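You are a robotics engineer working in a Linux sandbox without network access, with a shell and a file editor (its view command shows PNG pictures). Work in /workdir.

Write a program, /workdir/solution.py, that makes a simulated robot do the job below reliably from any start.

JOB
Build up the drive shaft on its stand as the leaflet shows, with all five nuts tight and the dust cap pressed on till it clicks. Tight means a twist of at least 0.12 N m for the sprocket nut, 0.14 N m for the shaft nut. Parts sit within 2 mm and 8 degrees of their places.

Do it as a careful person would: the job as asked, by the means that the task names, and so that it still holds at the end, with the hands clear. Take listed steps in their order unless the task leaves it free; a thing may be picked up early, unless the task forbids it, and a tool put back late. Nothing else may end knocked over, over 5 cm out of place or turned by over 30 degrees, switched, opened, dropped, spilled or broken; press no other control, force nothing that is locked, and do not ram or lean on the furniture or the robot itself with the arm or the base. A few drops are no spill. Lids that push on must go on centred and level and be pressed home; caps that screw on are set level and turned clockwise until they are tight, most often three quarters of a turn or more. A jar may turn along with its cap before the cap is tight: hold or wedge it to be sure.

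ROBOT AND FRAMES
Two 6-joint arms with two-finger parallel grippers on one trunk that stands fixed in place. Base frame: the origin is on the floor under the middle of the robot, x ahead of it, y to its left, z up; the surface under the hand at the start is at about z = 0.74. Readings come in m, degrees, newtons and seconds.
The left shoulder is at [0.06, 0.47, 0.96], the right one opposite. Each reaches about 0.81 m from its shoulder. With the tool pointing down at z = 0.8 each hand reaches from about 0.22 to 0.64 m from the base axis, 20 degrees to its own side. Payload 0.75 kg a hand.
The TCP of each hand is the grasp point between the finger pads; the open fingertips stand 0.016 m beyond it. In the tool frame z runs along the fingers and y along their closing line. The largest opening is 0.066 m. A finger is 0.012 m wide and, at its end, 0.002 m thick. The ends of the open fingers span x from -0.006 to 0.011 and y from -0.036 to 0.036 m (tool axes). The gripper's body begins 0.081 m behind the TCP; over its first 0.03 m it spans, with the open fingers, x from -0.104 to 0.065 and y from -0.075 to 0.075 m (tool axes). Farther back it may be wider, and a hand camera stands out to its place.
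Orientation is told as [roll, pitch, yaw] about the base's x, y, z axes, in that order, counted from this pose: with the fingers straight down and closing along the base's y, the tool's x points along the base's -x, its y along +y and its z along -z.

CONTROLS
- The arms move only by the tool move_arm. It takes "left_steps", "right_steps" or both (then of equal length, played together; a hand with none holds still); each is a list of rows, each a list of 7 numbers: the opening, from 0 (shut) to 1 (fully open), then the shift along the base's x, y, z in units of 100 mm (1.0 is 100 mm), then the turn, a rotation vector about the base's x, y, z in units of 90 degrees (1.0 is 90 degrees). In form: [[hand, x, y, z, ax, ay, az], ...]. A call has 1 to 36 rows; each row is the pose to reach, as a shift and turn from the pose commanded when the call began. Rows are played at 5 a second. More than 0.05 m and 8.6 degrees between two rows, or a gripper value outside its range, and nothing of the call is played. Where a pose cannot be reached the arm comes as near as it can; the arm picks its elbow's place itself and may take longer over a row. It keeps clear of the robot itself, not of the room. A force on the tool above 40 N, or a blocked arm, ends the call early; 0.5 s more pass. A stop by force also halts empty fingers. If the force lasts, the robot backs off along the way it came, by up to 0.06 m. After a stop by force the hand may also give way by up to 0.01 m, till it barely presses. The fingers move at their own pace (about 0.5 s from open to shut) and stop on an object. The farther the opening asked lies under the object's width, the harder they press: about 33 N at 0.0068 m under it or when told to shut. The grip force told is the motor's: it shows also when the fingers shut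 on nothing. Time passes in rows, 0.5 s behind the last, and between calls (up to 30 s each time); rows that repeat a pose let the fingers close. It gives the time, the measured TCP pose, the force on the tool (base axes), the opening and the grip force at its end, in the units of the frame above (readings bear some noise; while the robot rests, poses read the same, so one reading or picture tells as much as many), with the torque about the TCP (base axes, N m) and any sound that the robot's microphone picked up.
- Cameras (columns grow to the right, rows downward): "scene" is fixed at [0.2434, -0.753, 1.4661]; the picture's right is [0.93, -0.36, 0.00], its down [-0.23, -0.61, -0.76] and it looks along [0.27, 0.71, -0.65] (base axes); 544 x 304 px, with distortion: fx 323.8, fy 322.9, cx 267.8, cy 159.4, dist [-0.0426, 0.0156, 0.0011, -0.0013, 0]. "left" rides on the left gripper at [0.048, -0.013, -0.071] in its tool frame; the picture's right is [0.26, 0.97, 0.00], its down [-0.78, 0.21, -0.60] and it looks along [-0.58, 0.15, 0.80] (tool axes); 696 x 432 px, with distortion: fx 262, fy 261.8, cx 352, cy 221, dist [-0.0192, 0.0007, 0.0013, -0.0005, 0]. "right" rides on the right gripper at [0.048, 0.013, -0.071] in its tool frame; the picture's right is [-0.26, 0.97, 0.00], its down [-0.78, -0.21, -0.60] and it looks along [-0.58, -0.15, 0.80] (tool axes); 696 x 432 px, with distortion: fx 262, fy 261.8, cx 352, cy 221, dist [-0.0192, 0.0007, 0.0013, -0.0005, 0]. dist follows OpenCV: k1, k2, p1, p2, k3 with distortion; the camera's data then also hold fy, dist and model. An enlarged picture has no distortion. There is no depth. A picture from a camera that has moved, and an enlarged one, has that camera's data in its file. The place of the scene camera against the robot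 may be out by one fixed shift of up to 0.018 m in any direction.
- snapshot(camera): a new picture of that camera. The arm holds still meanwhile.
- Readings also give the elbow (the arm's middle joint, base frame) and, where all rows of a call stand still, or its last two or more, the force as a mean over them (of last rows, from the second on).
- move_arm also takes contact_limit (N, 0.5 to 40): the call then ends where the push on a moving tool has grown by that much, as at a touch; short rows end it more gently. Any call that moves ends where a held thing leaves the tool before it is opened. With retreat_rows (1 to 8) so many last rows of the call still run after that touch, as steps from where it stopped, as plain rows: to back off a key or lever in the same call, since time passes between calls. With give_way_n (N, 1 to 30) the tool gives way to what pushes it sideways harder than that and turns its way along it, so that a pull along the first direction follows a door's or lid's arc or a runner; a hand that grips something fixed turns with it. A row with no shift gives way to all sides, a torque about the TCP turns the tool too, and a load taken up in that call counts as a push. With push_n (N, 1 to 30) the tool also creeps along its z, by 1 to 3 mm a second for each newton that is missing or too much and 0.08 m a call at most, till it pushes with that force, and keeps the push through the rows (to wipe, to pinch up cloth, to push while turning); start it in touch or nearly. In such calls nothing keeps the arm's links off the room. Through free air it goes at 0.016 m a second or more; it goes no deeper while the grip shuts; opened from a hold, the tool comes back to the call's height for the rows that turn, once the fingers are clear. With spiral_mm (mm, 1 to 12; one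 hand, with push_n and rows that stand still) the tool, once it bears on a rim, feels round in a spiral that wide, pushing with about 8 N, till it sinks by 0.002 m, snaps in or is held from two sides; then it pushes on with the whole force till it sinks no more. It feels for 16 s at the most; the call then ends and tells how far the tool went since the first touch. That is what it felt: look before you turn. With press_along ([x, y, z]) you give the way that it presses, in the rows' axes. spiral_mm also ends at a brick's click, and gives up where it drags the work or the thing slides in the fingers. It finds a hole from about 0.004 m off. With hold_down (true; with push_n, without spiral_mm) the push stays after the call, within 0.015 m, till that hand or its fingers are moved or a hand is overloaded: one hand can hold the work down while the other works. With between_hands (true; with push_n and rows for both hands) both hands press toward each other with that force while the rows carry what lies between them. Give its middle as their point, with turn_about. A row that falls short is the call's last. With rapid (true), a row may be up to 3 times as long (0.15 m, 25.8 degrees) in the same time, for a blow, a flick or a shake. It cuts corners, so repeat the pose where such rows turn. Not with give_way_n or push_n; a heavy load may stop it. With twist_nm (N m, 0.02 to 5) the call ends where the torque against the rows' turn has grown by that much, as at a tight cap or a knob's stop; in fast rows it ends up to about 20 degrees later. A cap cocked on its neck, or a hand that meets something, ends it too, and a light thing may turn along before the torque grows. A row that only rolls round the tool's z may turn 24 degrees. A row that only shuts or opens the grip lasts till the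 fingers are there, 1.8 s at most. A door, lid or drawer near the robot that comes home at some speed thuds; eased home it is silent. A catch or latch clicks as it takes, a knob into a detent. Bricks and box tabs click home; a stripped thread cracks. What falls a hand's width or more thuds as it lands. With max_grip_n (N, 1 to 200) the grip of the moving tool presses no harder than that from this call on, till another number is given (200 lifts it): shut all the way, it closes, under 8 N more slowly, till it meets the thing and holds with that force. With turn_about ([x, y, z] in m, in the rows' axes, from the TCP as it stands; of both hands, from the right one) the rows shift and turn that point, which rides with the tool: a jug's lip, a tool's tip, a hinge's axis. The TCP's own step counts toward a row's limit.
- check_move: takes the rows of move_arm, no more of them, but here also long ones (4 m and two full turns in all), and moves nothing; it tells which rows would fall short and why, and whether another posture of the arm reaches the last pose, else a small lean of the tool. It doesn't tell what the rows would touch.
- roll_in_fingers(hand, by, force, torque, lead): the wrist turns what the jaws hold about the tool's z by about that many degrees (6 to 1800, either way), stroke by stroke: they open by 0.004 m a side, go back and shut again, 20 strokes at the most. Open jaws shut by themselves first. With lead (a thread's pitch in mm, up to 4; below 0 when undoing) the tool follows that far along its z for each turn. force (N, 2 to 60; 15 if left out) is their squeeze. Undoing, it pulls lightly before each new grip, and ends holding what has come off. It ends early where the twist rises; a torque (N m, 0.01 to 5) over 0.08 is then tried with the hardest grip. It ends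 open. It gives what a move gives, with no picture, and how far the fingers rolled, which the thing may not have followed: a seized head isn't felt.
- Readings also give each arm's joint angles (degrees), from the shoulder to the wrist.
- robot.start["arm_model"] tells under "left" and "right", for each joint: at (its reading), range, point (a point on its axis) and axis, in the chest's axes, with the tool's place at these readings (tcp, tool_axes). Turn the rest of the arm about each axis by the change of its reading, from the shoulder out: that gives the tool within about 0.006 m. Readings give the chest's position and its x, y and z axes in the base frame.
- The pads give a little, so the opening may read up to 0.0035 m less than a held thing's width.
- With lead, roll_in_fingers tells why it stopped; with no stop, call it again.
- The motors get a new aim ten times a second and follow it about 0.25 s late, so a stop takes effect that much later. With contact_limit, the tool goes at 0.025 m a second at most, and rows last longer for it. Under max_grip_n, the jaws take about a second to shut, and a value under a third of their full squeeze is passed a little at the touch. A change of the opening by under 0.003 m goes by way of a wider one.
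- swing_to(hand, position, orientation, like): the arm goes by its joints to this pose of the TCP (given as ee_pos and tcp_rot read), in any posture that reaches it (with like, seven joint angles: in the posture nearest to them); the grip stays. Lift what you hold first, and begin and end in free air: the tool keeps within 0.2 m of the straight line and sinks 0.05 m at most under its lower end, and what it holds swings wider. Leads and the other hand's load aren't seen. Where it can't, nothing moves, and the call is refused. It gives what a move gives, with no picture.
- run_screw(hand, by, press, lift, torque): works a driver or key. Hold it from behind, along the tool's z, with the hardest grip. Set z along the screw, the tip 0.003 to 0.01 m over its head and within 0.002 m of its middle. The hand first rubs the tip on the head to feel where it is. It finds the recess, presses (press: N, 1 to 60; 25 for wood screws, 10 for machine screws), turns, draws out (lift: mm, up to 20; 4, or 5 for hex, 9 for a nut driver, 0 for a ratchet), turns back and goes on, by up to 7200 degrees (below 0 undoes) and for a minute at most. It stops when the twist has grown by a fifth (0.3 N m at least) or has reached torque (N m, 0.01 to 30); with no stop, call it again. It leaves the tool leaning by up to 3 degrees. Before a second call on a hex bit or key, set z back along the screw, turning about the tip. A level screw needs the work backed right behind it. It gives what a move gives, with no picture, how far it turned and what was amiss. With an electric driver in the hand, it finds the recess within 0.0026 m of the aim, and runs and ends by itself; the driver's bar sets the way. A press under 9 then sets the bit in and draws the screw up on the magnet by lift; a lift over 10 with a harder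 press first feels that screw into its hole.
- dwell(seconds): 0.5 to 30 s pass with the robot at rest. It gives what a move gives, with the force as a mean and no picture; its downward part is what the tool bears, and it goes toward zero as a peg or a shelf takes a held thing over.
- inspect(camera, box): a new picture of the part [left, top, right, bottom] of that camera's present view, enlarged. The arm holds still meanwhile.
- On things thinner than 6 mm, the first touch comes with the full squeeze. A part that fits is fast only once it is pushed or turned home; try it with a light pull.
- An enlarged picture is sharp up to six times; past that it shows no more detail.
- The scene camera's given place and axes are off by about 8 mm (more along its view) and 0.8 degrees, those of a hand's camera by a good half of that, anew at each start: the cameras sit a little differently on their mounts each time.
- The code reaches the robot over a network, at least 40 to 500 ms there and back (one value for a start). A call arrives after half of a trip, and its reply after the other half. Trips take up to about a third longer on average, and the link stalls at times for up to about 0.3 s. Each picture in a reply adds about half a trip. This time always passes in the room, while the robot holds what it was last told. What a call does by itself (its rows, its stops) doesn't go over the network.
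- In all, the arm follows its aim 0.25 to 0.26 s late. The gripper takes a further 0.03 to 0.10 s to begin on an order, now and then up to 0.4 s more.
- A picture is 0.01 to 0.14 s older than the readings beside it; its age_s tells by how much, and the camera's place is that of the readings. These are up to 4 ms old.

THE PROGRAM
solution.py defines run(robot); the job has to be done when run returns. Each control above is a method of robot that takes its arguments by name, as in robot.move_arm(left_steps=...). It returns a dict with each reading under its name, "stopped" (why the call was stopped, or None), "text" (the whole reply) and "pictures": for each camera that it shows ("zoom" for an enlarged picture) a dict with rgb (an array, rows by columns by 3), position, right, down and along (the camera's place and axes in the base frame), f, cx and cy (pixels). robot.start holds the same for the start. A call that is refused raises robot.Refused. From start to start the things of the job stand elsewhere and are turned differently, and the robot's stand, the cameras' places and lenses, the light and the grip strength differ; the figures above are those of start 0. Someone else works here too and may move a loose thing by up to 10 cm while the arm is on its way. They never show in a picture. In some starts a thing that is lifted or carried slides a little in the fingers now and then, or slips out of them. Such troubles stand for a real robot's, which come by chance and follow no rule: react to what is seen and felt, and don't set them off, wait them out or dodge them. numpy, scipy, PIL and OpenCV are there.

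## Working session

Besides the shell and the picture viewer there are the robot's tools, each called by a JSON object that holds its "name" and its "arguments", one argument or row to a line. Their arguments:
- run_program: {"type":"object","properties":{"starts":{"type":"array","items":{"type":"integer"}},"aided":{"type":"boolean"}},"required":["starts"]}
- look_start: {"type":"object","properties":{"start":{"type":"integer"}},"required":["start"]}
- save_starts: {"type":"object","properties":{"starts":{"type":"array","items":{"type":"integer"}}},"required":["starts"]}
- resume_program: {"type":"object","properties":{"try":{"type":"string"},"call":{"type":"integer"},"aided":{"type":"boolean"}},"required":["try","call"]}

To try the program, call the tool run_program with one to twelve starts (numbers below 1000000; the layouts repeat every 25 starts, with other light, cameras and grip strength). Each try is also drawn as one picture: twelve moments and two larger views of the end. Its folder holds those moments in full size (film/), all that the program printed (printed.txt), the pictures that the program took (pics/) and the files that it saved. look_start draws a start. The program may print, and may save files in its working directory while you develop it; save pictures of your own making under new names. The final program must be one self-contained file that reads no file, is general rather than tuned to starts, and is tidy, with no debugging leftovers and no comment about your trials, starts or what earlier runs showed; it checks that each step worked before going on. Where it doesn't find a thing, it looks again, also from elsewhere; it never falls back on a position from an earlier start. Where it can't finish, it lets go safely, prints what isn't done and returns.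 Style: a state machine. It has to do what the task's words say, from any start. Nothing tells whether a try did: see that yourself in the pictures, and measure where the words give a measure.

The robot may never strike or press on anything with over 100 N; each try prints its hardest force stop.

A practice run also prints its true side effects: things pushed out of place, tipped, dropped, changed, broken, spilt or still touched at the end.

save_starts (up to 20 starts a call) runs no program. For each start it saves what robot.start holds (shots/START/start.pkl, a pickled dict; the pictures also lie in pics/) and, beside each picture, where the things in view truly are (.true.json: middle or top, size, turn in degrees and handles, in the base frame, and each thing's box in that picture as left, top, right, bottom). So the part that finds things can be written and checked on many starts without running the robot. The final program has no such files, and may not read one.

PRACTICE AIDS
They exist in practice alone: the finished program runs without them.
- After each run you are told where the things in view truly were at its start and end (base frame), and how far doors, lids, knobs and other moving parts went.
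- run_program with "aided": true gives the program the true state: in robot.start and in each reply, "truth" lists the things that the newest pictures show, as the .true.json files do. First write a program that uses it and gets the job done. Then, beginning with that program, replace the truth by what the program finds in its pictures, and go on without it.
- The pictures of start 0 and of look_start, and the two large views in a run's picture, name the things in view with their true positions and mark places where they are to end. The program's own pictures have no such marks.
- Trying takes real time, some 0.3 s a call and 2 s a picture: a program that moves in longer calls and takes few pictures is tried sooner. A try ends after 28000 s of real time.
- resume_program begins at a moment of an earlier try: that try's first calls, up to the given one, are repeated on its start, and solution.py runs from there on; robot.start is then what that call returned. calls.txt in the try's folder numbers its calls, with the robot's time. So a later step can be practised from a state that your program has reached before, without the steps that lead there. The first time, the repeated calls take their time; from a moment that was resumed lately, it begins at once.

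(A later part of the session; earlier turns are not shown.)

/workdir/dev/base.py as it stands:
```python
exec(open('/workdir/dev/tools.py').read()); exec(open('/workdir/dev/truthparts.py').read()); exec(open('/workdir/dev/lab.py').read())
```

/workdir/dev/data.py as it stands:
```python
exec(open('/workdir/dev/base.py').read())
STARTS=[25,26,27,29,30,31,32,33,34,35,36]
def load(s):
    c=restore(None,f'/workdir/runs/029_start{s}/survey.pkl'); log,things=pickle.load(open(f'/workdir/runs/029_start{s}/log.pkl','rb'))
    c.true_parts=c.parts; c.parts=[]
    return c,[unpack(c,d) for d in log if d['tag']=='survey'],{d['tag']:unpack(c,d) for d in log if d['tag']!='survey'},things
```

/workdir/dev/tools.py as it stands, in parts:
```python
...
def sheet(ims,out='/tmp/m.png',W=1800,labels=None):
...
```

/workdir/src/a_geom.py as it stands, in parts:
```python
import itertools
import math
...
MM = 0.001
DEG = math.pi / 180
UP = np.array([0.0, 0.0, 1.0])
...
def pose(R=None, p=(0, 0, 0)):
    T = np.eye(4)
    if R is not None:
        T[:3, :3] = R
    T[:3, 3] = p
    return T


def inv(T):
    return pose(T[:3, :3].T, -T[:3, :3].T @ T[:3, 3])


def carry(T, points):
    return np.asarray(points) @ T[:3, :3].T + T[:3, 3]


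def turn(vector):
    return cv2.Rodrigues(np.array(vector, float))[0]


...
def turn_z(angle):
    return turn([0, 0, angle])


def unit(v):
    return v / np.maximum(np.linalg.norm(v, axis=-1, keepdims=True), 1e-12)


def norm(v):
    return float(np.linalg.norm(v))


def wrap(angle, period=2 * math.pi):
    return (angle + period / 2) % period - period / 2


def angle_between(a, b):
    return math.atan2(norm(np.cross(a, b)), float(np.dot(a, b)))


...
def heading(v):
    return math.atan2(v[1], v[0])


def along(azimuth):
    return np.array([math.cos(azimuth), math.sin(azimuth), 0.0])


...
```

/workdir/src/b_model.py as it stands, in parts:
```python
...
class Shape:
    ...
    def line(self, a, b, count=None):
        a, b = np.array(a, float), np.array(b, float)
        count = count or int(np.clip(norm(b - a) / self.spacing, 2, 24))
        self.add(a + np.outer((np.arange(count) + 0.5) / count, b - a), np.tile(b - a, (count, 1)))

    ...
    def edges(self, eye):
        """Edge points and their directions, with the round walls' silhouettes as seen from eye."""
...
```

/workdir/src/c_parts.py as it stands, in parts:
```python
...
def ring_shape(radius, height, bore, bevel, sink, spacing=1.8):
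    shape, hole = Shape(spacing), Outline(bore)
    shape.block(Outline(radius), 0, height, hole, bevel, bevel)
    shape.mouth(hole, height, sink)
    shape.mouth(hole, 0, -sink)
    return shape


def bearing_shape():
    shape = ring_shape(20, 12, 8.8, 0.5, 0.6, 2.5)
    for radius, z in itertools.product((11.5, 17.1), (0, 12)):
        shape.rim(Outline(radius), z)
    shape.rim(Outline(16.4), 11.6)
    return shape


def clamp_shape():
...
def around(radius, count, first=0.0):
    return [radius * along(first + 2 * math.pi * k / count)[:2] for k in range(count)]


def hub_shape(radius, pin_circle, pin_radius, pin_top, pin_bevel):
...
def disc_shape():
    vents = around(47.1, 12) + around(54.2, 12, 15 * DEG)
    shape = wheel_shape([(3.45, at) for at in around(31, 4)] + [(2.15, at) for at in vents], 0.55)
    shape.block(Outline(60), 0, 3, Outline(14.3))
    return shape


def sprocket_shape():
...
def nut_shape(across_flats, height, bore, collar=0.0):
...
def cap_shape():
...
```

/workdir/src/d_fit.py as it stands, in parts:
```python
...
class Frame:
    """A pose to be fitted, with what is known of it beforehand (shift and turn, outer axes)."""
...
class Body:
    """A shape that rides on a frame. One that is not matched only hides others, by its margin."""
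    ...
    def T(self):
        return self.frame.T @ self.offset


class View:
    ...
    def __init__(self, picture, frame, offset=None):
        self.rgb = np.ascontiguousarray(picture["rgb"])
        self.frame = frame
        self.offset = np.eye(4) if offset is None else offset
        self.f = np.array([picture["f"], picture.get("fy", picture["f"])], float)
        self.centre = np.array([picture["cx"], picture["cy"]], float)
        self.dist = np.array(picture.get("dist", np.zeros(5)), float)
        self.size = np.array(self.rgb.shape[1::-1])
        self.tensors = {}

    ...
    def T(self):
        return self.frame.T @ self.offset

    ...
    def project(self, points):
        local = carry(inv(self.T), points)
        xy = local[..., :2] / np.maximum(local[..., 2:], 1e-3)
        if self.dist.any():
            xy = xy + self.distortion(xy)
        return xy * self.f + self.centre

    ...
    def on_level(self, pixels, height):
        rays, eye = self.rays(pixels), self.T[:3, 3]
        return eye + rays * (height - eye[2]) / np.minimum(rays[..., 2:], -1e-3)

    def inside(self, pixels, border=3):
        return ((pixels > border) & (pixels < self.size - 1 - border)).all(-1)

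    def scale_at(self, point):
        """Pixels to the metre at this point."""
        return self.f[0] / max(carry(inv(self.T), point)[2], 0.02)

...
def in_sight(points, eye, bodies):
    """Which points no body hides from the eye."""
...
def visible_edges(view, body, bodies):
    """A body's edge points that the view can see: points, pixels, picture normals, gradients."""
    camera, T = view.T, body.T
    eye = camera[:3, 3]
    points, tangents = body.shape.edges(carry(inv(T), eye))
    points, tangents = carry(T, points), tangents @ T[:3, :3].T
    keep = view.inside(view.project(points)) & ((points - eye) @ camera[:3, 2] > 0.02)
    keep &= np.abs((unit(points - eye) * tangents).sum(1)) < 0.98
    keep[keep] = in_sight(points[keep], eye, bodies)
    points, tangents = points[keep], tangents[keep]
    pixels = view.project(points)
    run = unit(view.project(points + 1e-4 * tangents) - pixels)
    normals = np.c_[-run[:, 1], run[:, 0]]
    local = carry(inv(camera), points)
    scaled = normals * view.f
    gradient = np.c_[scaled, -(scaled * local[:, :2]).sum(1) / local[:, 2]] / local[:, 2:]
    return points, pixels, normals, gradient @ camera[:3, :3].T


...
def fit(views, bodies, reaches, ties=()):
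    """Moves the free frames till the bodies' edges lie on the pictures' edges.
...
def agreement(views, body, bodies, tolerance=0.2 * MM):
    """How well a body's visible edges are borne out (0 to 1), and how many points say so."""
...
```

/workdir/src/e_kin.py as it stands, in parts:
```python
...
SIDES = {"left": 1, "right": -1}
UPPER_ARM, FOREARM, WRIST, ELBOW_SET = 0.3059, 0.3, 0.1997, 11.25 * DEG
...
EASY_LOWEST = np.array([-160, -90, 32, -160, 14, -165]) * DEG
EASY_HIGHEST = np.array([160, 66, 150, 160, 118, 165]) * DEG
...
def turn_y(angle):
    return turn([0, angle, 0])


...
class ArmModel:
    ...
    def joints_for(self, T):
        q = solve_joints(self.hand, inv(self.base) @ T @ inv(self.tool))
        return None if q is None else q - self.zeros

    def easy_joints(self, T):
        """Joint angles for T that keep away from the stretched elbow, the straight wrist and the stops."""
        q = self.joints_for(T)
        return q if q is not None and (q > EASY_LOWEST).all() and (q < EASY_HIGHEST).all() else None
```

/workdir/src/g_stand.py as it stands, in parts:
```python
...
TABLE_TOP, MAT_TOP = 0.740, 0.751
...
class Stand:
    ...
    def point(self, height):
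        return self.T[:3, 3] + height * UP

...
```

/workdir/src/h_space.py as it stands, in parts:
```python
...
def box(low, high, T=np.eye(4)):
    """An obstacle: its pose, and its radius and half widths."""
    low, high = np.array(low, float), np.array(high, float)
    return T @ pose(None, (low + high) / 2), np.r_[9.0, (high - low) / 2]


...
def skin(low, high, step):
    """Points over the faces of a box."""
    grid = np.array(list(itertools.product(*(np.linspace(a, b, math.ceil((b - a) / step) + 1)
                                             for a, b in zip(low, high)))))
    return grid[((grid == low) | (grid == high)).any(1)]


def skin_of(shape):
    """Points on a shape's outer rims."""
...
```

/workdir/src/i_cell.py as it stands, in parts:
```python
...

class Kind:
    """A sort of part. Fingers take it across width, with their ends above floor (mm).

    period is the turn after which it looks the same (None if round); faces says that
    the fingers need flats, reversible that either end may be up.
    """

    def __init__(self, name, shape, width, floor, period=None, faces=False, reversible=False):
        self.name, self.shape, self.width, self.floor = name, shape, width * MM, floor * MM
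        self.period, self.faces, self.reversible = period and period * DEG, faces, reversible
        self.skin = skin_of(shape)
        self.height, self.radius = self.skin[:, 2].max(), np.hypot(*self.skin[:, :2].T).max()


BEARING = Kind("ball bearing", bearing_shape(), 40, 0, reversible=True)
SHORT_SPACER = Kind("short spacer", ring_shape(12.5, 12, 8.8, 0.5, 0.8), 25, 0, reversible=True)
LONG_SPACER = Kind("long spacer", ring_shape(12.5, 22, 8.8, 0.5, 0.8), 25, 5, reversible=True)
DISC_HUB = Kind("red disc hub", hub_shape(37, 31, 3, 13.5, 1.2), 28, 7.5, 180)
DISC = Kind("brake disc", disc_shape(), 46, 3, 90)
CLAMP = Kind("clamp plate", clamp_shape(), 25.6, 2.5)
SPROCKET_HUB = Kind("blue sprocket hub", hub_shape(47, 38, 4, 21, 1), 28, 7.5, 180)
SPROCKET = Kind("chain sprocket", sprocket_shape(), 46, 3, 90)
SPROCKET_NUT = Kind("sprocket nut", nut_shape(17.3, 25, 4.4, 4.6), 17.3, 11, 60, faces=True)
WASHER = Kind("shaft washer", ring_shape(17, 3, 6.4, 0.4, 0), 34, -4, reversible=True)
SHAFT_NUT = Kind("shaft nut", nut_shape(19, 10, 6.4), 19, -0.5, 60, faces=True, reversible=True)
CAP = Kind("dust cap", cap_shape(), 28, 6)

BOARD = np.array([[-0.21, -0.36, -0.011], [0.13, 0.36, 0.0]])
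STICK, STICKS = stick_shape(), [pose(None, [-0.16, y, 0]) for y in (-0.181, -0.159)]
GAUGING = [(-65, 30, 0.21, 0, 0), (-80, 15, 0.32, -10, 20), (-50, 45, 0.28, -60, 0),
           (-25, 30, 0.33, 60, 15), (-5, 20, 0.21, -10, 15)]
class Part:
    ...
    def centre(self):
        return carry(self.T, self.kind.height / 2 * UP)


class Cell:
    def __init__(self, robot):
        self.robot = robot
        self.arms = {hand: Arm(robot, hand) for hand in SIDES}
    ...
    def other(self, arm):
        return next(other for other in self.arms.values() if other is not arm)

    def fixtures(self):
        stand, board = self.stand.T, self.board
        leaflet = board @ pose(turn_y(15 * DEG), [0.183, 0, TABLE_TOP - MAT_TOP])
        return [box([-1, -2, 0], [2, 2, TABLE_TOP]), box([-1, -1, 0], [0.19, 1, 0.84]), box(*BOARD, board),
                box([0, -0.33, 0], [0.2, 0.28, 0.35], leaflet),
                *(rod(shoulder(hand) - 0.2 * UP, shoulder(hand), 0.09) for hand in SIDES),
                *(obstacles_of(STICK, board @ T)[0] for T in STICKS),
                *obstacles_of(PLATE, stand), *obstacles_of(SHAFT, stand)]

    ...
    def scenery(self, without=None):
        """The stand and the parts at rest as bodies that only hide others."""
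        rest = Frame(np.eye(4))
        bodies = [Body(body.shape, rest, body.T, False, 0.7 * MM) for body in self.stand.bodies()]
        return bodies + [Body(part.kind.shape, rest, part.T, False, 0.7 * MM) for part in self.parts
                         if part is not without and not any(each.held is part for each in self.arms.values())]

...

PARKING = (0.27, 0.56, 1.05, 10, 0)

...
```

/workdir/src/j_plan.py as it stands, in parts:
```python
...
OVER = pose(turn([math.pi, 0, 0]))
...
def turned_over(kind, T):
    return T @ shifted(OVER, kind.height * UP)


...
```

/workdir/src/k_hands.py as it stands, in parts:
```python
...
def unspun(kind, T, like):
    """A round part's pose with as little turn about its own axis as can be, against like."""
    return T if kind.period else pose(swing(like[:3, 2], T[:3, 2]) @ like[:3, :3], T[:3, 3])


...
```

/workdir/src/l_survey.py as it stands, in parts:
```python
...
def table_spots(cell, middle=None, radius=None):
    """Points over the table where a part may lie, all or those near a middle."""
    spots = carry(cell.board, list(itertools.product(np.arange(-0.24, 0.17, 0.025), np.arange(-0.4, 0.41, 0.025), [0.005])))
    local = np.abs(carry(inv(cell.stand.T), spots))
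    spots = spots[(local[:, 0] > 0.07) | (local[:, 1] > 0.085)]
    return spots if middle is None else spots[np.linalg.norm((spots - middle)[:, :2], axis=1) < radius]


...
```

View /tmp/m.png

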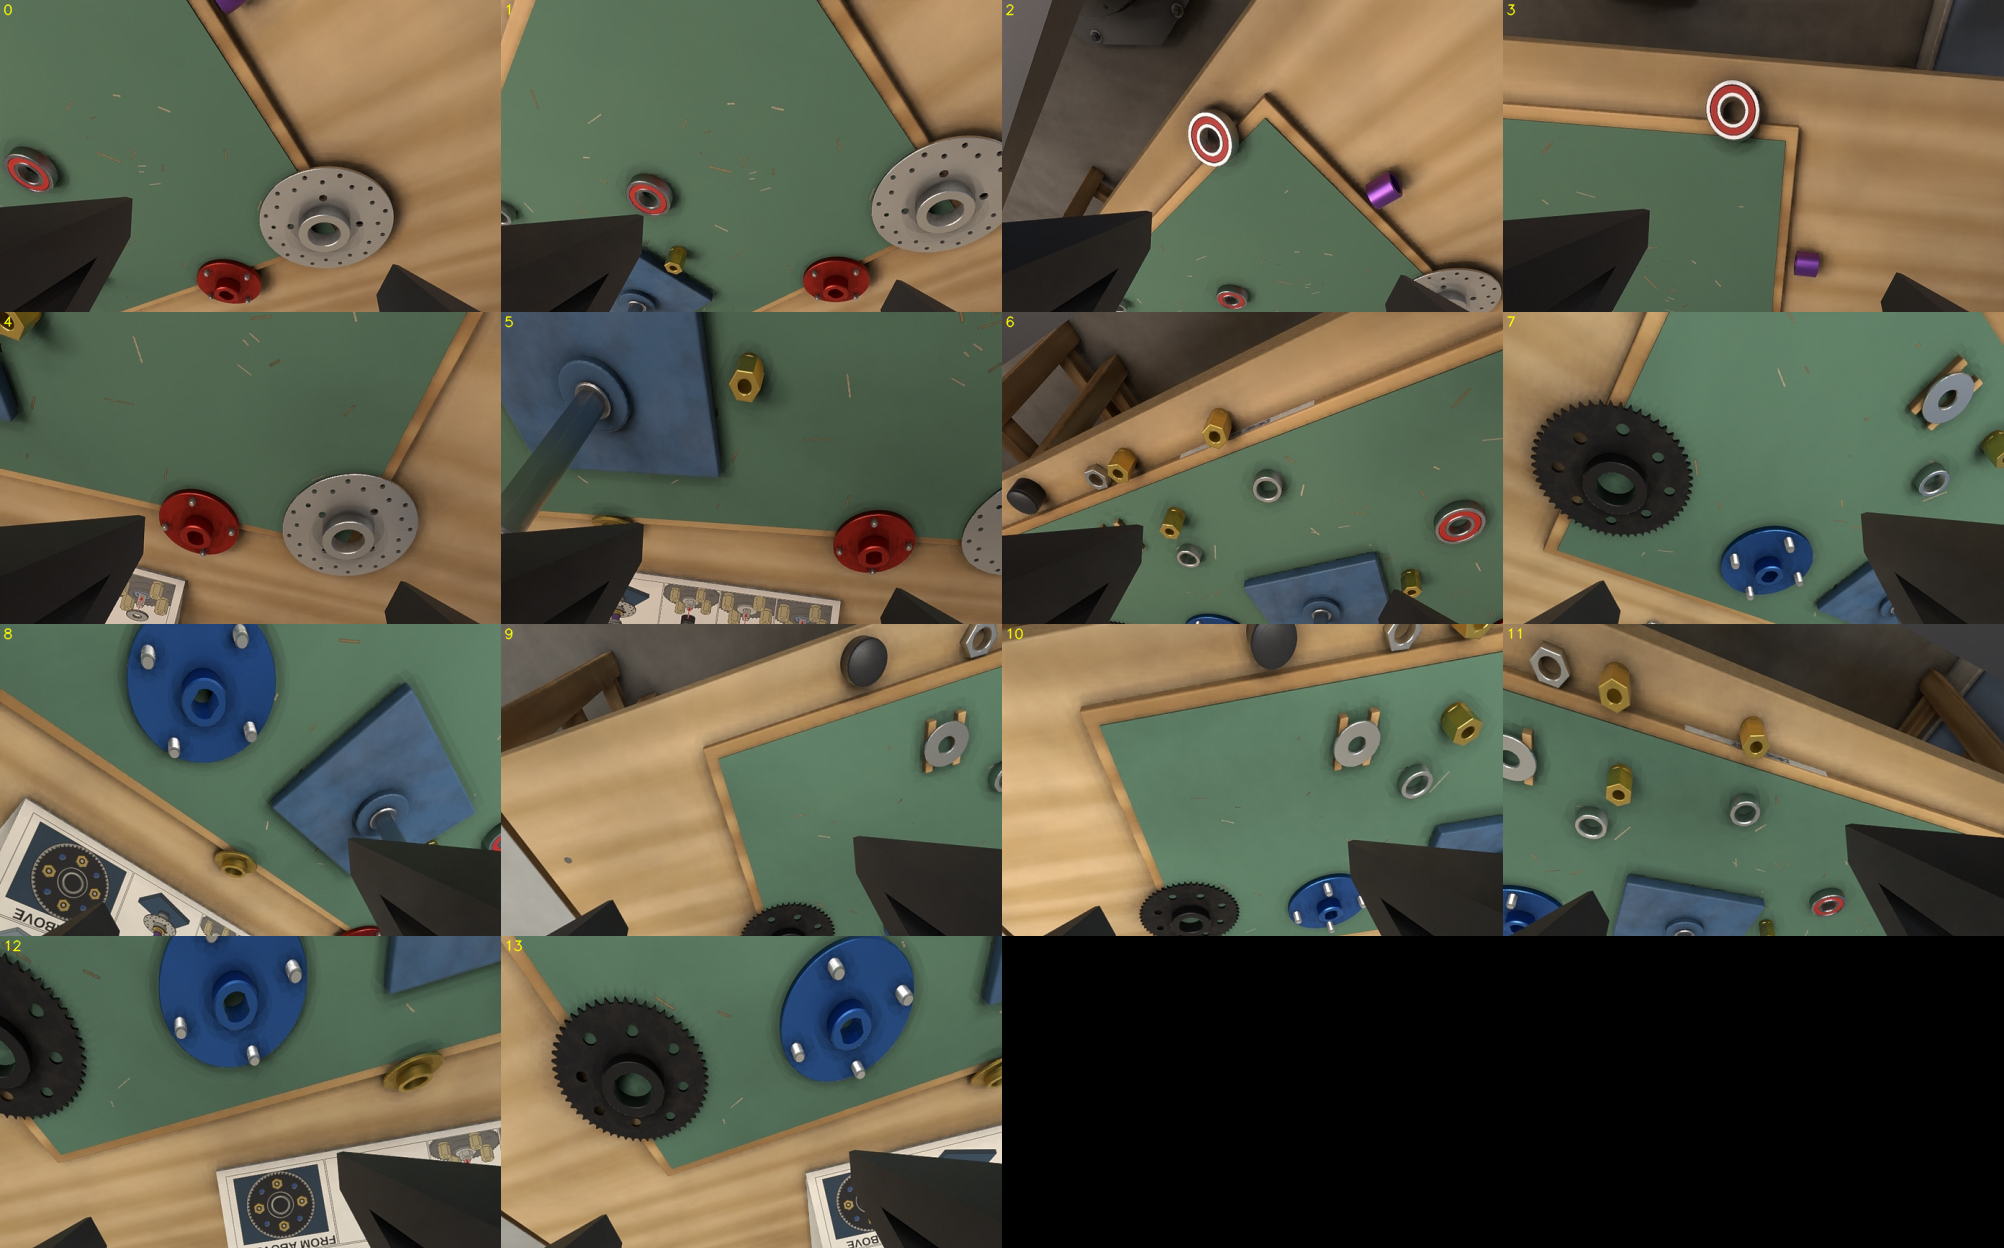

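```bash
cd /workdir; cat > /tmp/a.py <<'E'
exec(open('/workdir/dev/data.py').read())
import collections
D=collections.defaultdict(list)
def chroma(rgb):
    l=np.log(rgb.astype(np.float32)+8); return np.stack([l[...,0]-l[...,1],l[...,2]-l[...,1],l.mean(-1)],-1)
rng=np.random.default_rng(0)
for s in STARTS:
    c,V,C,th=load(s); row=[]
    for h in SIDES:
        M=[];W=[]
        for v in V:
            if v.arm.hand!=h: continue
            px=np.stack(np.meshgrid(np.arange(4,696,8),np.arange(4,432,8)),-1).reshape(-1,2); P=v.on_level(px,MAT_TOP); L=carry(inv(c.board),P)
            ok=in_sight(P,v.T[:3,3],v.fingers+c.scenery()); col=chroma(v.rgb[px[:,1],px[:,0]])
            mat=ok&(L[:,0]>-.2)&(L[:,0]<.12)&(abs(L[:,1])<.35); wood=ok&~((L[:,0]>-.215)&(L[:,0]<.135)&(abs(L[:,1])<.365))&(P[:,0]>.26)&(L[:,0]<.17)&(abs(L[:,1])<.45)
            M.append(col[mat]); W.append(col[wood])
        M=np.vstack(M); W=np.vstack(W); m=np.median(M,0); w=np.median(W,0); print(s,h,m,w-m,np.percentile(abs(M-m),80,axis=0),np.percentile(abs(W-w),80,axis=0))
        D['mat'].append((M-m)[rng.integers(len(M),size=300)]); D['wood'].append((W-m)[rng.integers(len(W),size=300)])
        for v in V:
            if v.arm.hand!=h: continue
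            for p in c.true_parts:
                k=p.kind; pts=carry(p.T,(k.skin*[.85,.85,.9])); px=v.project(pts); ok=v.inside(px)
                if ok.mean()>.9:
                    ok&=in_sight(pts,v.T[:3,3],v.fingers+c.scenery()); px=px[ok].astype(int); D[k.name].append(chroma(v.rgb[px[:,1],px[:,0]])-m)
ims=[]
for n,L in D.items():
    A=np.vstack(L); H=np.histogram2d(A[:,1],A[:,0],bins=150,range=[[-2,2.5],[-1.5,3]])[0]; H=(255*(H/H.max())**.35).astype(np.uint8); H=cv2.resize(H,None,fx=2,fy=2,interpolation=0); im=np.dstack([H]*3)
    for t in (-1,0,1,2): cv2.line(im,(int((t+1.5)/4.5*300),0),(int((t+1.5)/4.5*300),300),(0,90,0)); cv2.line(im,(0,int((t+2)/4.5*300)),(300,int((t+2)/4.5*300)),(0,90,0))
    ims.append(im); print(n,np.median(A,0),np.percentile(A[:,2],[10,90]))
sheet(ims,W=1500,labels=list(D))
E
python3 /tmp/a.py
```

```text
25 left [-0.22 -0.23  4.63] [ 0.44 -0.1   0.23] [0.01 0.01 0.08] [0.11 0.23 0.19]
25 right [-0.27 -0.19  4.65] [ 0.45 -0.11  0.31] [0.02 0.02 0.19] [0.02 0.05 0.21]
26 left [-0.24 -0.2   4.59] [ 0.45 -0.11  0.31] [0.02 0.02 0.15] [0.02 0.04 0.17]
26 right [-0.29 -0.17  4.7 ] [ 0.45 -0.12  0.37] [0.01 0.01 0.17] [0.02 0.04 0.18]
27 left [-0.26 -0.22  4.61] [ 0.44 -0.11  0.24] [0.01 0.01 0.09] [0.04 0.07 0.18]
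27 right [-0.26 -0.24  4.56] [ 0.45 -0.12  0.27] [0.01 0.01 0.1 ] [0.04 0.07 0.37]
29 left [-0.22 -0.23  4.58] [ 0.44 -0.1   0.3 ] [0.01 0.01 0.13] [0.03 0.05 0.18]
29 right [-0.27 -0.2   4.64] [ 0.45 -0.12  0.35] [0.17 0.11 0.31] [0.02 0.04 0.19]
30 left [-0.3  -0.16  4.6 ] [ 0.45 -0.11  0.29] [0.02 0.01 0.12] [0.02 0.04 0.15]
30 right [-0.31 -0.15  4.55] [ 0.46 -0.12  0.36] [0.02 0.02 0.2 ] [0.02 0.04 0.16]
31 left [-0.27 -0.1   4.73] [ 0.45 -0.11  0.28] [0.01 0.01 0.12] [0.02 0.04 0.16]
31 right [-0.3  -0.14  4.54] [ 0.45 -0.12  0.34] [0.06 0.03 0.23] [0.02 0.05 0.19]
32 left [-0.29 -0.16  4.76] [ 0.44 -0.09  0.29] [0.01 0.01 0.15] [0.08 0.15 0.75]
32 right [-0.36 -0.13  4.69] [ 0.45 -0.11  0.25] [0.01 0.01 0.11] [0.11 0.2  1.1 ]
33 left [-0.26 -0.21  4.61] [ 0.44 -0.1   0.28] [0.02 0.01 0.15] [0.09 0.16 0.73]
33 right [-0.28 -0.19  4.67] [ 0.44 -0.12  0.34] [0.28 0.14 0.43] [0.1  0.21 0.75]
34 left [-0.26 -0.22  4.56] [ 0.45 -0.11  0.28] [0.01 0.01 0.11] [0.02 0.05 0.16]
34 right [-0.28 -0.2   4.63] [ 0.45 -0.12  0.31] [0.01 0.01 0.11] [0.02 0.04 0.16]
35 left [-0.28 -0.16  4.63] [ 0.44 -0.1   0.29] [0.02 0.01 0.12] [0.03 0.06 0.19]
35 right [-0.3  -0.17  4.64] [ 0.45 -0.11  0.3 ] [0.01 0.01 0.15] [0.03 0.06 0.3 ]
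36 left [-0.27 -0.2   4.71] [ 0.45 -0.11  0.25] [0.01 0.01 0.12] [0.02 0.03 0.16]
36 right [-0.24 -0.22  4.66] [ 0.45 -0.12  0.31] [0.01 0.01 0.14] [0.03 0.05 0.23]
mat [0. 0. 0.] [-0.31  0.11]
wood [ 0.45 -0.11  0.3 ] [-0.34  0.45]
short spacer [0.26 0.13 0.07] [-0.66  0.51]
brake disc [0.29 0.14 0.26] [-0.18  0.37]
clamp plate [ 0.45 -0.53 -0.09] [-0.78  0.26]
shaft nut [0.26 0.11 0.03] [-0.56  0.43]
blue sprocket hub [-0.27  0.69 -0.37] [-0.66  0.3 ]
sprocket nut [ 0.37 -0.55 -0.37] [-0.68  0.11]
long spacer [ 0.76  0.93 -0.52] [-1.1  -0.08]
ball bearing [ 0.47  0.13 -0.13] [-0.54  0.39]
red disc hub [ 1.44  0.01 -0.71] [-1.28 -0.41]
chain sprocket [ 0.31  0.16 -0.95] [-1.64 -0.84]
shaft washer [0.28 0.15 0.31] [0.2  0.42]
dust cap [ 0.28  0.18 -0.69] [-1.1  -0.43]
```

View /tmp/m.png

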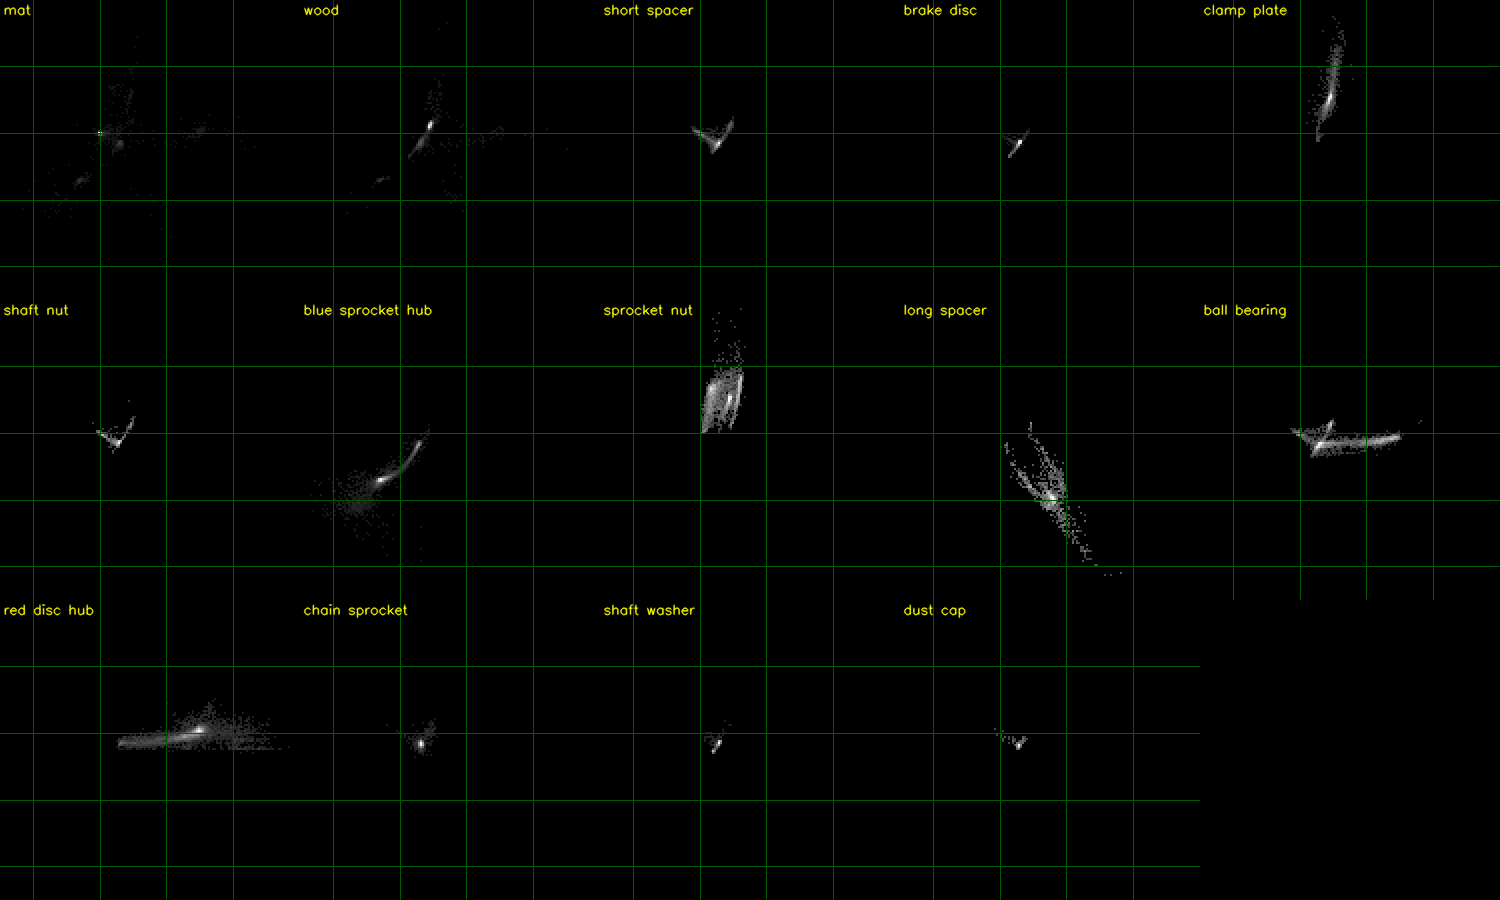

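```bash
cd /workdir; python3 - <<'E'
import re
def sub(path,a,b,n=1):
    s=open(path).read(); assert a in s,(path,a); open(path,'w').write(s.replace(a,b,n))
# elbow limit
sub('src/e_kin.py','''        """Joint angles for T that keep away from the stretched elbow, the straight wrist and the stops."""
        q = self.joints_for(T)
        return q if q is not None and (q > EASY_LOWEST).all() and (q < EASY_HIGHEST).all() else None''',
'''        """Joint angles for T that keep away from the stretched elbow, the straight wrist and the stops.

        The elbow also has to stay over the robot's deck, for a wall may stand right beside it.
        """
        q = self.joints_for(T)
        if q is None or (q < EASY_LOWEST).any() or (q > EASY_HIGHEST).any():
            return None
        elbow = UPPER_ARM * math.sin(q[1] + ELBOW_SET) * along(q[0])
        return q if elbow[0] > -0.075 and elbow[1] * SIDES[self.hand] < 0.035 else None''')
sub('src/i_cell.py','PARKING = (0.27, 0.56, 1.05, 10, 0)','PARKING = (0.29, 0.47, 1.05, 0, 0)')
sub('src/i_cell.py','''box([0, -0.33, 0], [0.2, 0.28, 0.35], leaflet),''','''box([0, -0.33, 0], [0.2, 0.28, 0.35], leaflet), box([-1, 0.66, -1], [1, 1, 1], board),''')
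s=open('src/i_cell.py').read()
a=s.index('class Kind:'); b=s.index('BOARD =')
s=s[:a]+'''class Kind:
    """A sort of part. Fingers take it across width, with their ends above floor (mm).

    period is the turn after which it looks the same (None if round); faces says that
    the fingers need flats, reversible that either end may be up.
    """

    def __init__(self, name, shape, hues, width, floor, period=None, faces=False, reversible=False):
        self.name, self.shape, self.hues = name, shape, hues.split()
        self.width, self.floor = width * MM, floor * MM
        self.period, self.faces, self.reversible = period and period * DEG, faces, reversible
        self.skin = skin_of(shape)
        self.height, self.radius = self.skin[:, 2].max(), np.hypot(*self.skin[:, :2].T).max()
        self.middle = pose(None, self.height / 2 * UP)


BEARING = Kind("ball bearing", bearing_shape(), "red grey", 40, 0, reversible=True)
SHORT_SPACER = Kind("short spacer", ring_shape(12.5, 12, 8.8, 0.5, 0.8), "grey", 25, 0, reversible=True)
LONG_SPACER = Kind("long spacer", ring_shape(12.5, 22, 8.8, 0.5, 0.8), "purple", 25, 5, reversible=True)
DISC_HUB = Kind("red disc hub", hub_shape(37, 31, 3, 13.5, 1.2), "red", 28, 7.5, 180)
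DISC = Kind("brake disc", disc_shape(), "grey", 46, 3, 90)
CLAMP = Kind("clamp plate", clamp_shape(), "gold", 25.6, 2.5)
SPROCKET_HUB = Kind("blue sprocket hub", hub_shape(47, 38, 4, 21, 1), "blue", 28, 7.5, 180)
SPROCKET = Kind("chain sprocket", sprocket_shape(), "grey", 46, 3, 90)
SPROCKET_NUT = Kind("sprocket nut", nut_shape(17.3, 25, 4.4, 4.6), "gold", 17.3, 11, 60, faces=True)
WASHER = Kind("shaft washer", ring_shape(17, 3, 6.4, 0.4, 0), "grey", 34, -4, reversible=True)
SHAFT_NUT = Kind("shaft nut", nut_shape(19, 10, 6.4), "grey", 19, -0.5, 60, faces=True, reversible=True)
CAP = Kind("dust cap", cap_shape(), "grey", 28, 6)

'''+s[b:]
open('src/i_cell.py','w').write(s)
E
cat > src/m_find.py <<'E'


# ----------------------------------------------------------------------------
# Finding parts: their hues say where to try, their edges say what is there
# ----------------------------------------------------------------------------

HUES = {"mat": (0, 0), "wood": (0.45, -0.11), "grey": (0.28, 0.15), "gold": (0.3, -0.55),
        "blue": (-0.2, 0.65), "purple": (0.75, 0.85), "red": (1.15, 0.03)}
UNSEEN = len(HUES)
RECOGNISED = 0.42


def hue_map(cell, view):
    """Each pixel's hue, judged against the mat's green; UNSEEN where it shows no open table."""
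    light = np.log(cv2.GaussianBlur(view.rgb.astype(np.float32), (0, 0), 0.8) + 8)
    tint = light[..., ::2] - light[..., 1:2]
    green = tint[(tint[..., 0] < -0.13) & (tint[..., 1] < -0.04)]
    tint -= np.median(green, 0) if len(green) > 2000 else (-0.27, -0.19)
    hues = np.argmin([((tint - np.float32(hue)) ** 2).sum(2) for hue in HUES.values()], 0).astype(np.uint8)
    pixels = np.dstack(np.meshgrid(*(np.arange(1.5, size, 4) for size in view.size)))
    places = view.on_level(pixels, TABLE_TOP).reshape(-1, 3)
    x, y, _ = carry(inv(cell.board), places).T
    shown = (x > TABLE_EDGE) & ((x < LEAFLET_FOOT) | (np.abs(y) > 0.34))
    shown[shown] = in_sight(places[shown], view.T[:3, 3], cell.scenery() + view.fingers)
    shown = cv2.erode(shown.reshape(pixels.shape[:2]).astype(np.uint8), np.ones((3, 3)))
    return np.where(cv2.resize(shown, tuple(view.size), interpolation=cv2.INTER_NEAREST), hues, UNSEEN)


def share_of_hues(views, maps, points, names):
    """For each row of points, the share of their sightings that show one of these hues."""
    wanted = np.array([name in names for name in HUES] + [False])
    hits, sightings = np.zeros(len(points)), np.zeros(len(points))
    for view, hues in zip(views, maps):
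        near = view.inside(view.project(points[:, 0]), -60)
        pixels = view.project(points[near])
        column, row = np.moveaxis(np.clip(pixels.round().astype(int), 0, view.size - 1), -1, 0)
        seen = np.where(view.inside(pixels), hues[row, column], UNSEEN)
        hits[near] += wanted[seen].sum(1)
        sightings[near] += (seen != UNSEEN).sum(1)
    return hits / (sightings + 0.25 * points.shape[1])


def board_edge(x, y):
    """How far a point on the board's axes lies beyond the board's edge, and the way out over it."""
    beyond = [BOARD[0, 0] - x, x - BOARD[1, 0], BOARD[0, 1] - y, y - BOARD[1, 1]]
    side = int(np.argmax(beyond))
    return beyond[side], along([math.pi, 0, -math.pi / 2, math.pi / 2][side])


def resting_poses(kind, x, y, fallen):
    """The poses, on the board's axes, in which a part can rest with its middle over this point."""
    beyond, out = board_edge(x, y)
    step, radius, half = -BOARD[0, 2], kind.radius, kind.height / 2
    level = 0.0 if beyond < 0 else -step
    ways = []
    if beyond < 4 * MM:
        ways.append((np.eye(3), 0.0))
    if beyond > radius - 4 * MM:
        ways.append((np.eye(3), -step))
    if -4 * MM < beyond < radius + half:
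        tilt = 0.0
        for _ in range(4):
            tilt = math.atan2(step, max(beyond - half * math.sin(tilt), 0) + radius * math.cos(tilt))
        ways.append((turn(np.cross(UP, out) * tilt), -step))
    if kind is WASHER and norm(np.array([x, y, 0]) - np.mean(STICKS, 0)[:3, 3]) < 15 * MM:
        ways = [(np.eye(3), STICK.points[:, 2].max())]
    if fallen and not kind.reversible:
        ways += [(R @ OVER[:3, :3], low) for R, low in ways]
    if kind.height > (1.3 if fallen else 1.7) * radius:
        ways += [(turn_z(spin * DEG) @ turn_y(math.pi / 2), level) for spin in range(0, 180, 20)]
    return [pose(R, [x, y, low - ((kind.skin - half * UP) @ R[2]).min()]) @ inv(kind.middle) for R, low in ways]


def likely_poses(cell, kind, count, views, maps, spots, fallen):
    """The resting poses near the spots whose outlines are best filled with the kind's hues."""
    probes = kind.skin[::math.ceil(len(kind.skin) / 48)] - kind.middle[:3, 3]
    probes = probes - 2 * MM * unit(probes * [1, 1, 0]) - 0.5 * MM * unit(probes * UP) + kind.middle[:3, 3]
    pitch = max(2.5 * MM, kind.radius / 12)
    x, y, _ = carry(inv(cell.board), spots).T
    grid = np.array(list(itertools.product(*(np.arange(v.min() - 0.03, v.max() + 0.03, pitch) for v in (x, y)), [0])))
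    near = kind.middle[:3, 3] + np.array([[*at, -0.005] for at in around(0.7 * kind.radius, 8)])
    shares = share_of_hues(views, maps, carry(cell.board, grid[:, None] + near), kind.hues)
    grid = grid[np.argsort(-shares)[:min(1500, (shares > 0.12).sum())]]
    poses = np.array([cell.board @ T for x, y, _ in grid for T in resting_poses(kind, x, y, fallen)]).reshape(-1, 4, 4)
    shares = share_of_hues(views, maps, probes @ poses[:, :3, :3].transpose(0, 2, 1) + poses[:, None, :3, 3], kind.hues)
    centres, chosen, places = (poses @ kind.middle)[:, :3, 3], [], 0
    while places < count and shares.max(initial=0) > 0.2:
        best = shares.argmax()
        here = np.linalg.norm(centres - centres[best], axis=1) < 1.1 * kind.radius
        rivals = np.where(here & (shares > 0.72 * shares[best]), shares, 0)
        for _ in range(4):
            if rivals.max() > 0:
                chosen.append(poses[rivals.argmax()])
                likeness = poses[:, :3, 2] @ chosen[-1][:3, 2]
                rivals[(likeness > 0.99) | (abs(chosen[-1][2, 2]) < 0.4) & (np.abs(poses[:, 2, 2]) < 0.4)] = 0
        shares[here], places = 0, places + 1
    return chosen + [turned_over(kind, T) for T in chosen if abs(T[2, 2]) < 0.4 and not kind.reversible]


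def fit_shape(kind, T, views, hiding, shift, tilt, height=None, spun=False):
    """Fits a part to the views, starting at T; returns its pose and how well the pictures bear it out.

    With spun, its turn about its own axis is unknown and is searched for.
    """
    frame = Frame(T @ kind.middle, shift, tilt, max(tilt, 10 * DEG) if spun else tilt, height)
    body = Body(kind.shape, frame, inv(kind.middle))
    bodies = [body, *hiding]
    reaches = np.geomspace(max(2 * shift, 1.5 * MM), 0.6 * MM, 6)

    def try_spins(spins, tolerance):
        start, marks = frame.T, []
        for spin in spins:
            frame.T = start @ pose(turn_z(spin))
            marks.append(agreement(views, body, bodies, tolerance)[0])
        best = pose(turn_z(spins[int(np.argmax(marks))]))
        frame.T, frame.prior = start @ best, frame.prior @ best

    if spun and kind.period and abs(T[2, 2]) > 0.4:
        span = min(kind.period, 90 * DEG)
        fit(views, bodies, reaches[:3 if kind.radius > 30 * MM else 1])
        try_spins(np.arange(0, span - 0.01, min(2.5 * MM / kind.radius, 12 * DEG)), 0.9 * MM)
        fit(views, bodies, reaches[1:])
        try_spins(np.arange(0, kind.period - 0.01, span), 0.3 * MM)
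    else:
        fit(views, bodies, reaches)
    return unspun(kind, body.T, T), agreement(views, body, bodies)[0]


def best_views(kind, T, views, scenery):
    """The views that show most of a part at T, each free to give a little."""
    def shown(view):
        points = carry(T, kind.skin[::3])
        points = points[view.inside(view.project(points))]
        share = in_sight(points, view.T[:3, 3], scenery + view.fingers).sum() / len(kind.skin[::3])
        return share ** 2 * view.scale_at(T[:3, 3]) * (share > 0.5)

    chosen = []
    for mark, k in sorted(((shown(view), k) for k, view in enumerate(views)), reverse=True)[:3]:
        if mark > 0:
            chosen.append(copy.copy(views[k]))
            chosen[-1].frame = Frame(views[k].frame.T, 1.2 * MM, 0.02 * DEG)
    return chosen


def find_parts(cell, views, spots, missing, fallen=False):
    """Adds to the cell's parts those of the missing kinds that the views show near the spots."""
    for large in (True, False):
        kinds = {kind: missing.count(kind) for kind in missing if (kind.radius > 18 * MM) == large}
        maps, scenery, found = [hue_map(cell, view) for view in views if kinds], cell.scenery(), []
        for kind, count in kinds.items():
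            for T in likely_poses(cell, kind, count + (4 if "grey" in kind.hues else 2), views, maps, spots, fallen):
                seen = best_views(kind, T, views, scenery)
                if seen:
                    T, score = fit_shape(kind, T, seen, scenery, 3 * MM, 5 * DEG, 1.5 * MM, spun=True)
                    found.append((score, Part(kind, T)))
        cell.log += found  # dev
        for score, part in sorted(found, key=lambda each: -each[0]):
            if score > RECOGNISED and kinds[part.kind] and not any(part.overlaps(other) for other in cell.parts):
                kinds[part.kind] -= 1
                cell.parts.append(part)
                part.score = score  # dev
E
python3 - <<'E'
def sub(path,a,b,n=1):
    s=open(path).read(); assert a in s,(path,a); open(path,'w').write(s.replace(a,b,n))
sub('/workdir/src/a_geom.py','import itertools','import copy\nimport itertools')
sub('/workdir/src/i_cell.py','STICK, STICKS','TABLE_EDGE, LEAFLET_FOOT = -0.248, 0.183\nSTICK, STICKS')
sub('/workdir/src/i_cell.py','[0.183, 0, TABLE_TOP','[LEAFLET_FOOT, 0, TABLE_TOP')
sub('/workdir/src/i_cell.py','''        return carry(self.T, self.kind.height / 2 * UP)
''','''        return carry(self.T, self.kind.height / 2 * UP)

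    def overlaps(self, other):
        radii = sorted([self.kind.radius, other.kind.radius])
        return norm(self.centre - other.centre) < max(0.75 * sum(radii), radii[1])
''')
sub('/workdir/src/d_fit.py','''    points, tangents = body.shape.edges(carry(inv(T), eye))''','''    bodies = [*bodies, *view.fingers]
    points, tangents = body.shape.edges(carry(inv(T), eye))''')
sub('/workdir/src/d_fit.py','self.tensors = {}','self.tensors, self.fingers = {}, []')
E
grep -n "fingers" src/*.py | grep -v "^src/f_arm\|^src/h_space" | cut -c1-170
cat > dev/t10.py <<'E'
exec(open('/workdir/dev/data.py').read())
ALL=[BEARING,SHORT_SPACER,DISC_HUB,DISC,CLAMP,LONG_SPACER,BEARING,SHORT_SPACER,SPROCKET_HUB,SPROCKET]+[SPROCKET_NUT]*4+[WASHER,SHAFT_NUT,CAP]
ims=[];labs=[]
for s in map(int,sys.argv[1:]):
    c,V,C,th=load(s); c.log=[]; t=time.time(); find_parts(c,V,table_spots(c),ALL); print('start',s,len(c.parts),'parts',round(time.time()-t),'s',len(c.log),'fits')
    for k,tp in enumerate(c.true_parts):
        d=[norm(p.centre-tp.centre) if p.kind is tp.kind else 9 for p in c.parts]; p=c.parts[int(np.argmin(d))]
        rivals=[(round(sc,2),q.kind.name[:9],round(math.acos(q.T[2,2])/DEG)) for sc,q in sorted(c.log,key=lambda x:-x[0]) if norm(q.centre-tp.centre)<.015 and (q.kind is not p.kind or angle_between(q.T[:3,2],p.T[:3,2])>.2 or min(d)>.01)][:2]
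        if min(d)>.01: print('  MISSED',tp.kind.name,tp.centre,th[k]['tilt'],rivals); continue
        e=(p.centre-tp.centre)*1e3; tilt=math.acos(p.T[2,2])/DEG; yaw=wrap(heading(p.T[:,0])-heading(tp.T[:,0]),p.kind.period)/DEG if p.kind.period else 0
        if p.score<.55 or norm(e)>3.5 or abs(min(tilt,180-tilt)-th[k]['tilt'])>4 or rivals and rivals[0][0]>p.score-.1 or abs(yaw)>6 and not p.kind.faces: print(f'  {p.kind.name[:12]:12s} {p.score:.2f} e',e.round(1),f'tilt {tilt:.0f}/{th[k]["tilt"]} yaw {yaw:.0f}',rivals)
    false=[(round(sc,2),q.kind.name[:9]) for sc,q in sorted(c.log,key=lambda x:-x[0]) if all(norm(q.centre-p.centre)>.015 for p in c.parts)][:3]; print('  best false',false)
    pickle.dump([(p.kind.name,p.T) for p in c.parts],open(f'/tmp/found{s}.pkl','wb'))
E
python3 dev/t10.py 29 25
```

```text
src/d_fit.py:46:        self.tensors, self.fingers = {}, []
src/d_fit.py:124:    bodies = [*bodies, *view.fingers]
src/g_stand.py:54:            bodies = [plate, shaft, *view.fingers]
src/i_cell.py:11:    the fingers need flats, reversible that either end may be up.
src/j_plan.py:20:    """The hand raised within the plane between its fingers."""
src/j_plan.py:50:    tips = space.clearance(carry(T, np.vstack([fingers_skin(gap) for gap in gaps])), 4 * MM)
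src/j_plan.py:167:    """Places on the mat with room for the part and the fingers, the handiest first."""
src/k_hands.py:13:    bodies = [body, *cell.scenery(without=part), *(finger for view in views[-1:] for finger in view.fingers)]
src/k_hands.py:24:    """Looks how the held part sits in the fingers; returns how well the picture bears it out."""
src/k_hands.py:30:    bodies = [body, *view.fingers]
src/k_hands.py:45:    draw('pre%d' % arm.robot.n, view, [Body(kind.shape, Frame(T)), *view.fingers])
src/l_survey.py:34:                shown[shown] = in_sight(spots[shown] + shift, eye, scenery + arm.fingers(wide.frame, gap=FULL_OPENING))
src/m_find.py:24:    shown[shown] = in_sight(places[shown], view.T[:3, 3], cell.scenery() + view.fingers)
src/m_find.py:134:        share = in_sight(points, view.T[:3, 3], scenery + view.fingers).sum() / len(kind.skin[::3])
start 29 14 parts 26 s 111 fits
  MISSED ball bearing [0.43 0.11 0.76] 0 [(0.48, 'short spa', 2), (0.44, 'shaft was', 10)]
  clamp plate  0.47 e [ 3.6  2.2 -2.3] tilt 28/27 yaw 0 []
  MISSED ball bearing [0.29 0.27 0.75] 25 [(0.61, 'short spa', 24), (0.57, 'short spa', 26)]
  MISSED short spacer [ 0.33 -0.03  0.76] 0 []
  sprocket nut 0.55 e [ 0.3  0.2 -0.9] tilt 1/0 yaw -30 [(0.18, 'sprocket ', 38), (0.17, 'sprocket ', 25)]
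  MISSED shaft nut [ 0.28 -0.18  0.74] 0 []
  best false [(0.48, 'short spa'), (0.44, 'shaft was'), (0.43, 'dust cap')]
start 25 15 parts 26 s 115 fits
  MISSED ball bearing [0.28 0.02 0.75] 21 [(0.54, 'short spa', 19), (0.52, 'short spa', 20)]
  brake disc   0.66 e [0.3 0.6 0.7] tilt 8/8 yaw -31 [(0.29, 'chain spr', 8), (0.12, 'chain spr', 8)]
  clamp plate  0.55 e [ 1.2 -0.6 -0.2] tilt 28/27 yaw 0 []
  MISSED ball bearing [0.29 0.31 0.76] 30 [(0.39, 'dust cap', 42), (0.38, 'dust cap', 25)]
  sprocket nut 0.55 e [ 1.4  0.1 -0.6] tilt 1/0 yaw 28 [(0.22, 'sprocket ', 26), (0.22, 'sprocket ', 87)]
  sprocket nut 0.52 e [ 0.9  1.2 -1.2] tilt 1/0 yaw 30 [(0.23, 'sprocket ', 95), (0.18, 'sprocket ', 98)]
  sprocket nut 0.52 e [ 3.5 -1.  -1. ] tilt 1/0 yaw -29 [(0.19, 'sprocket ', 96), (0.18, 'sprocket ', 91)]
  best false [(0.54, 'short spa'), (0.52, 'short spa'), (0.39, 'dust cap')]
```

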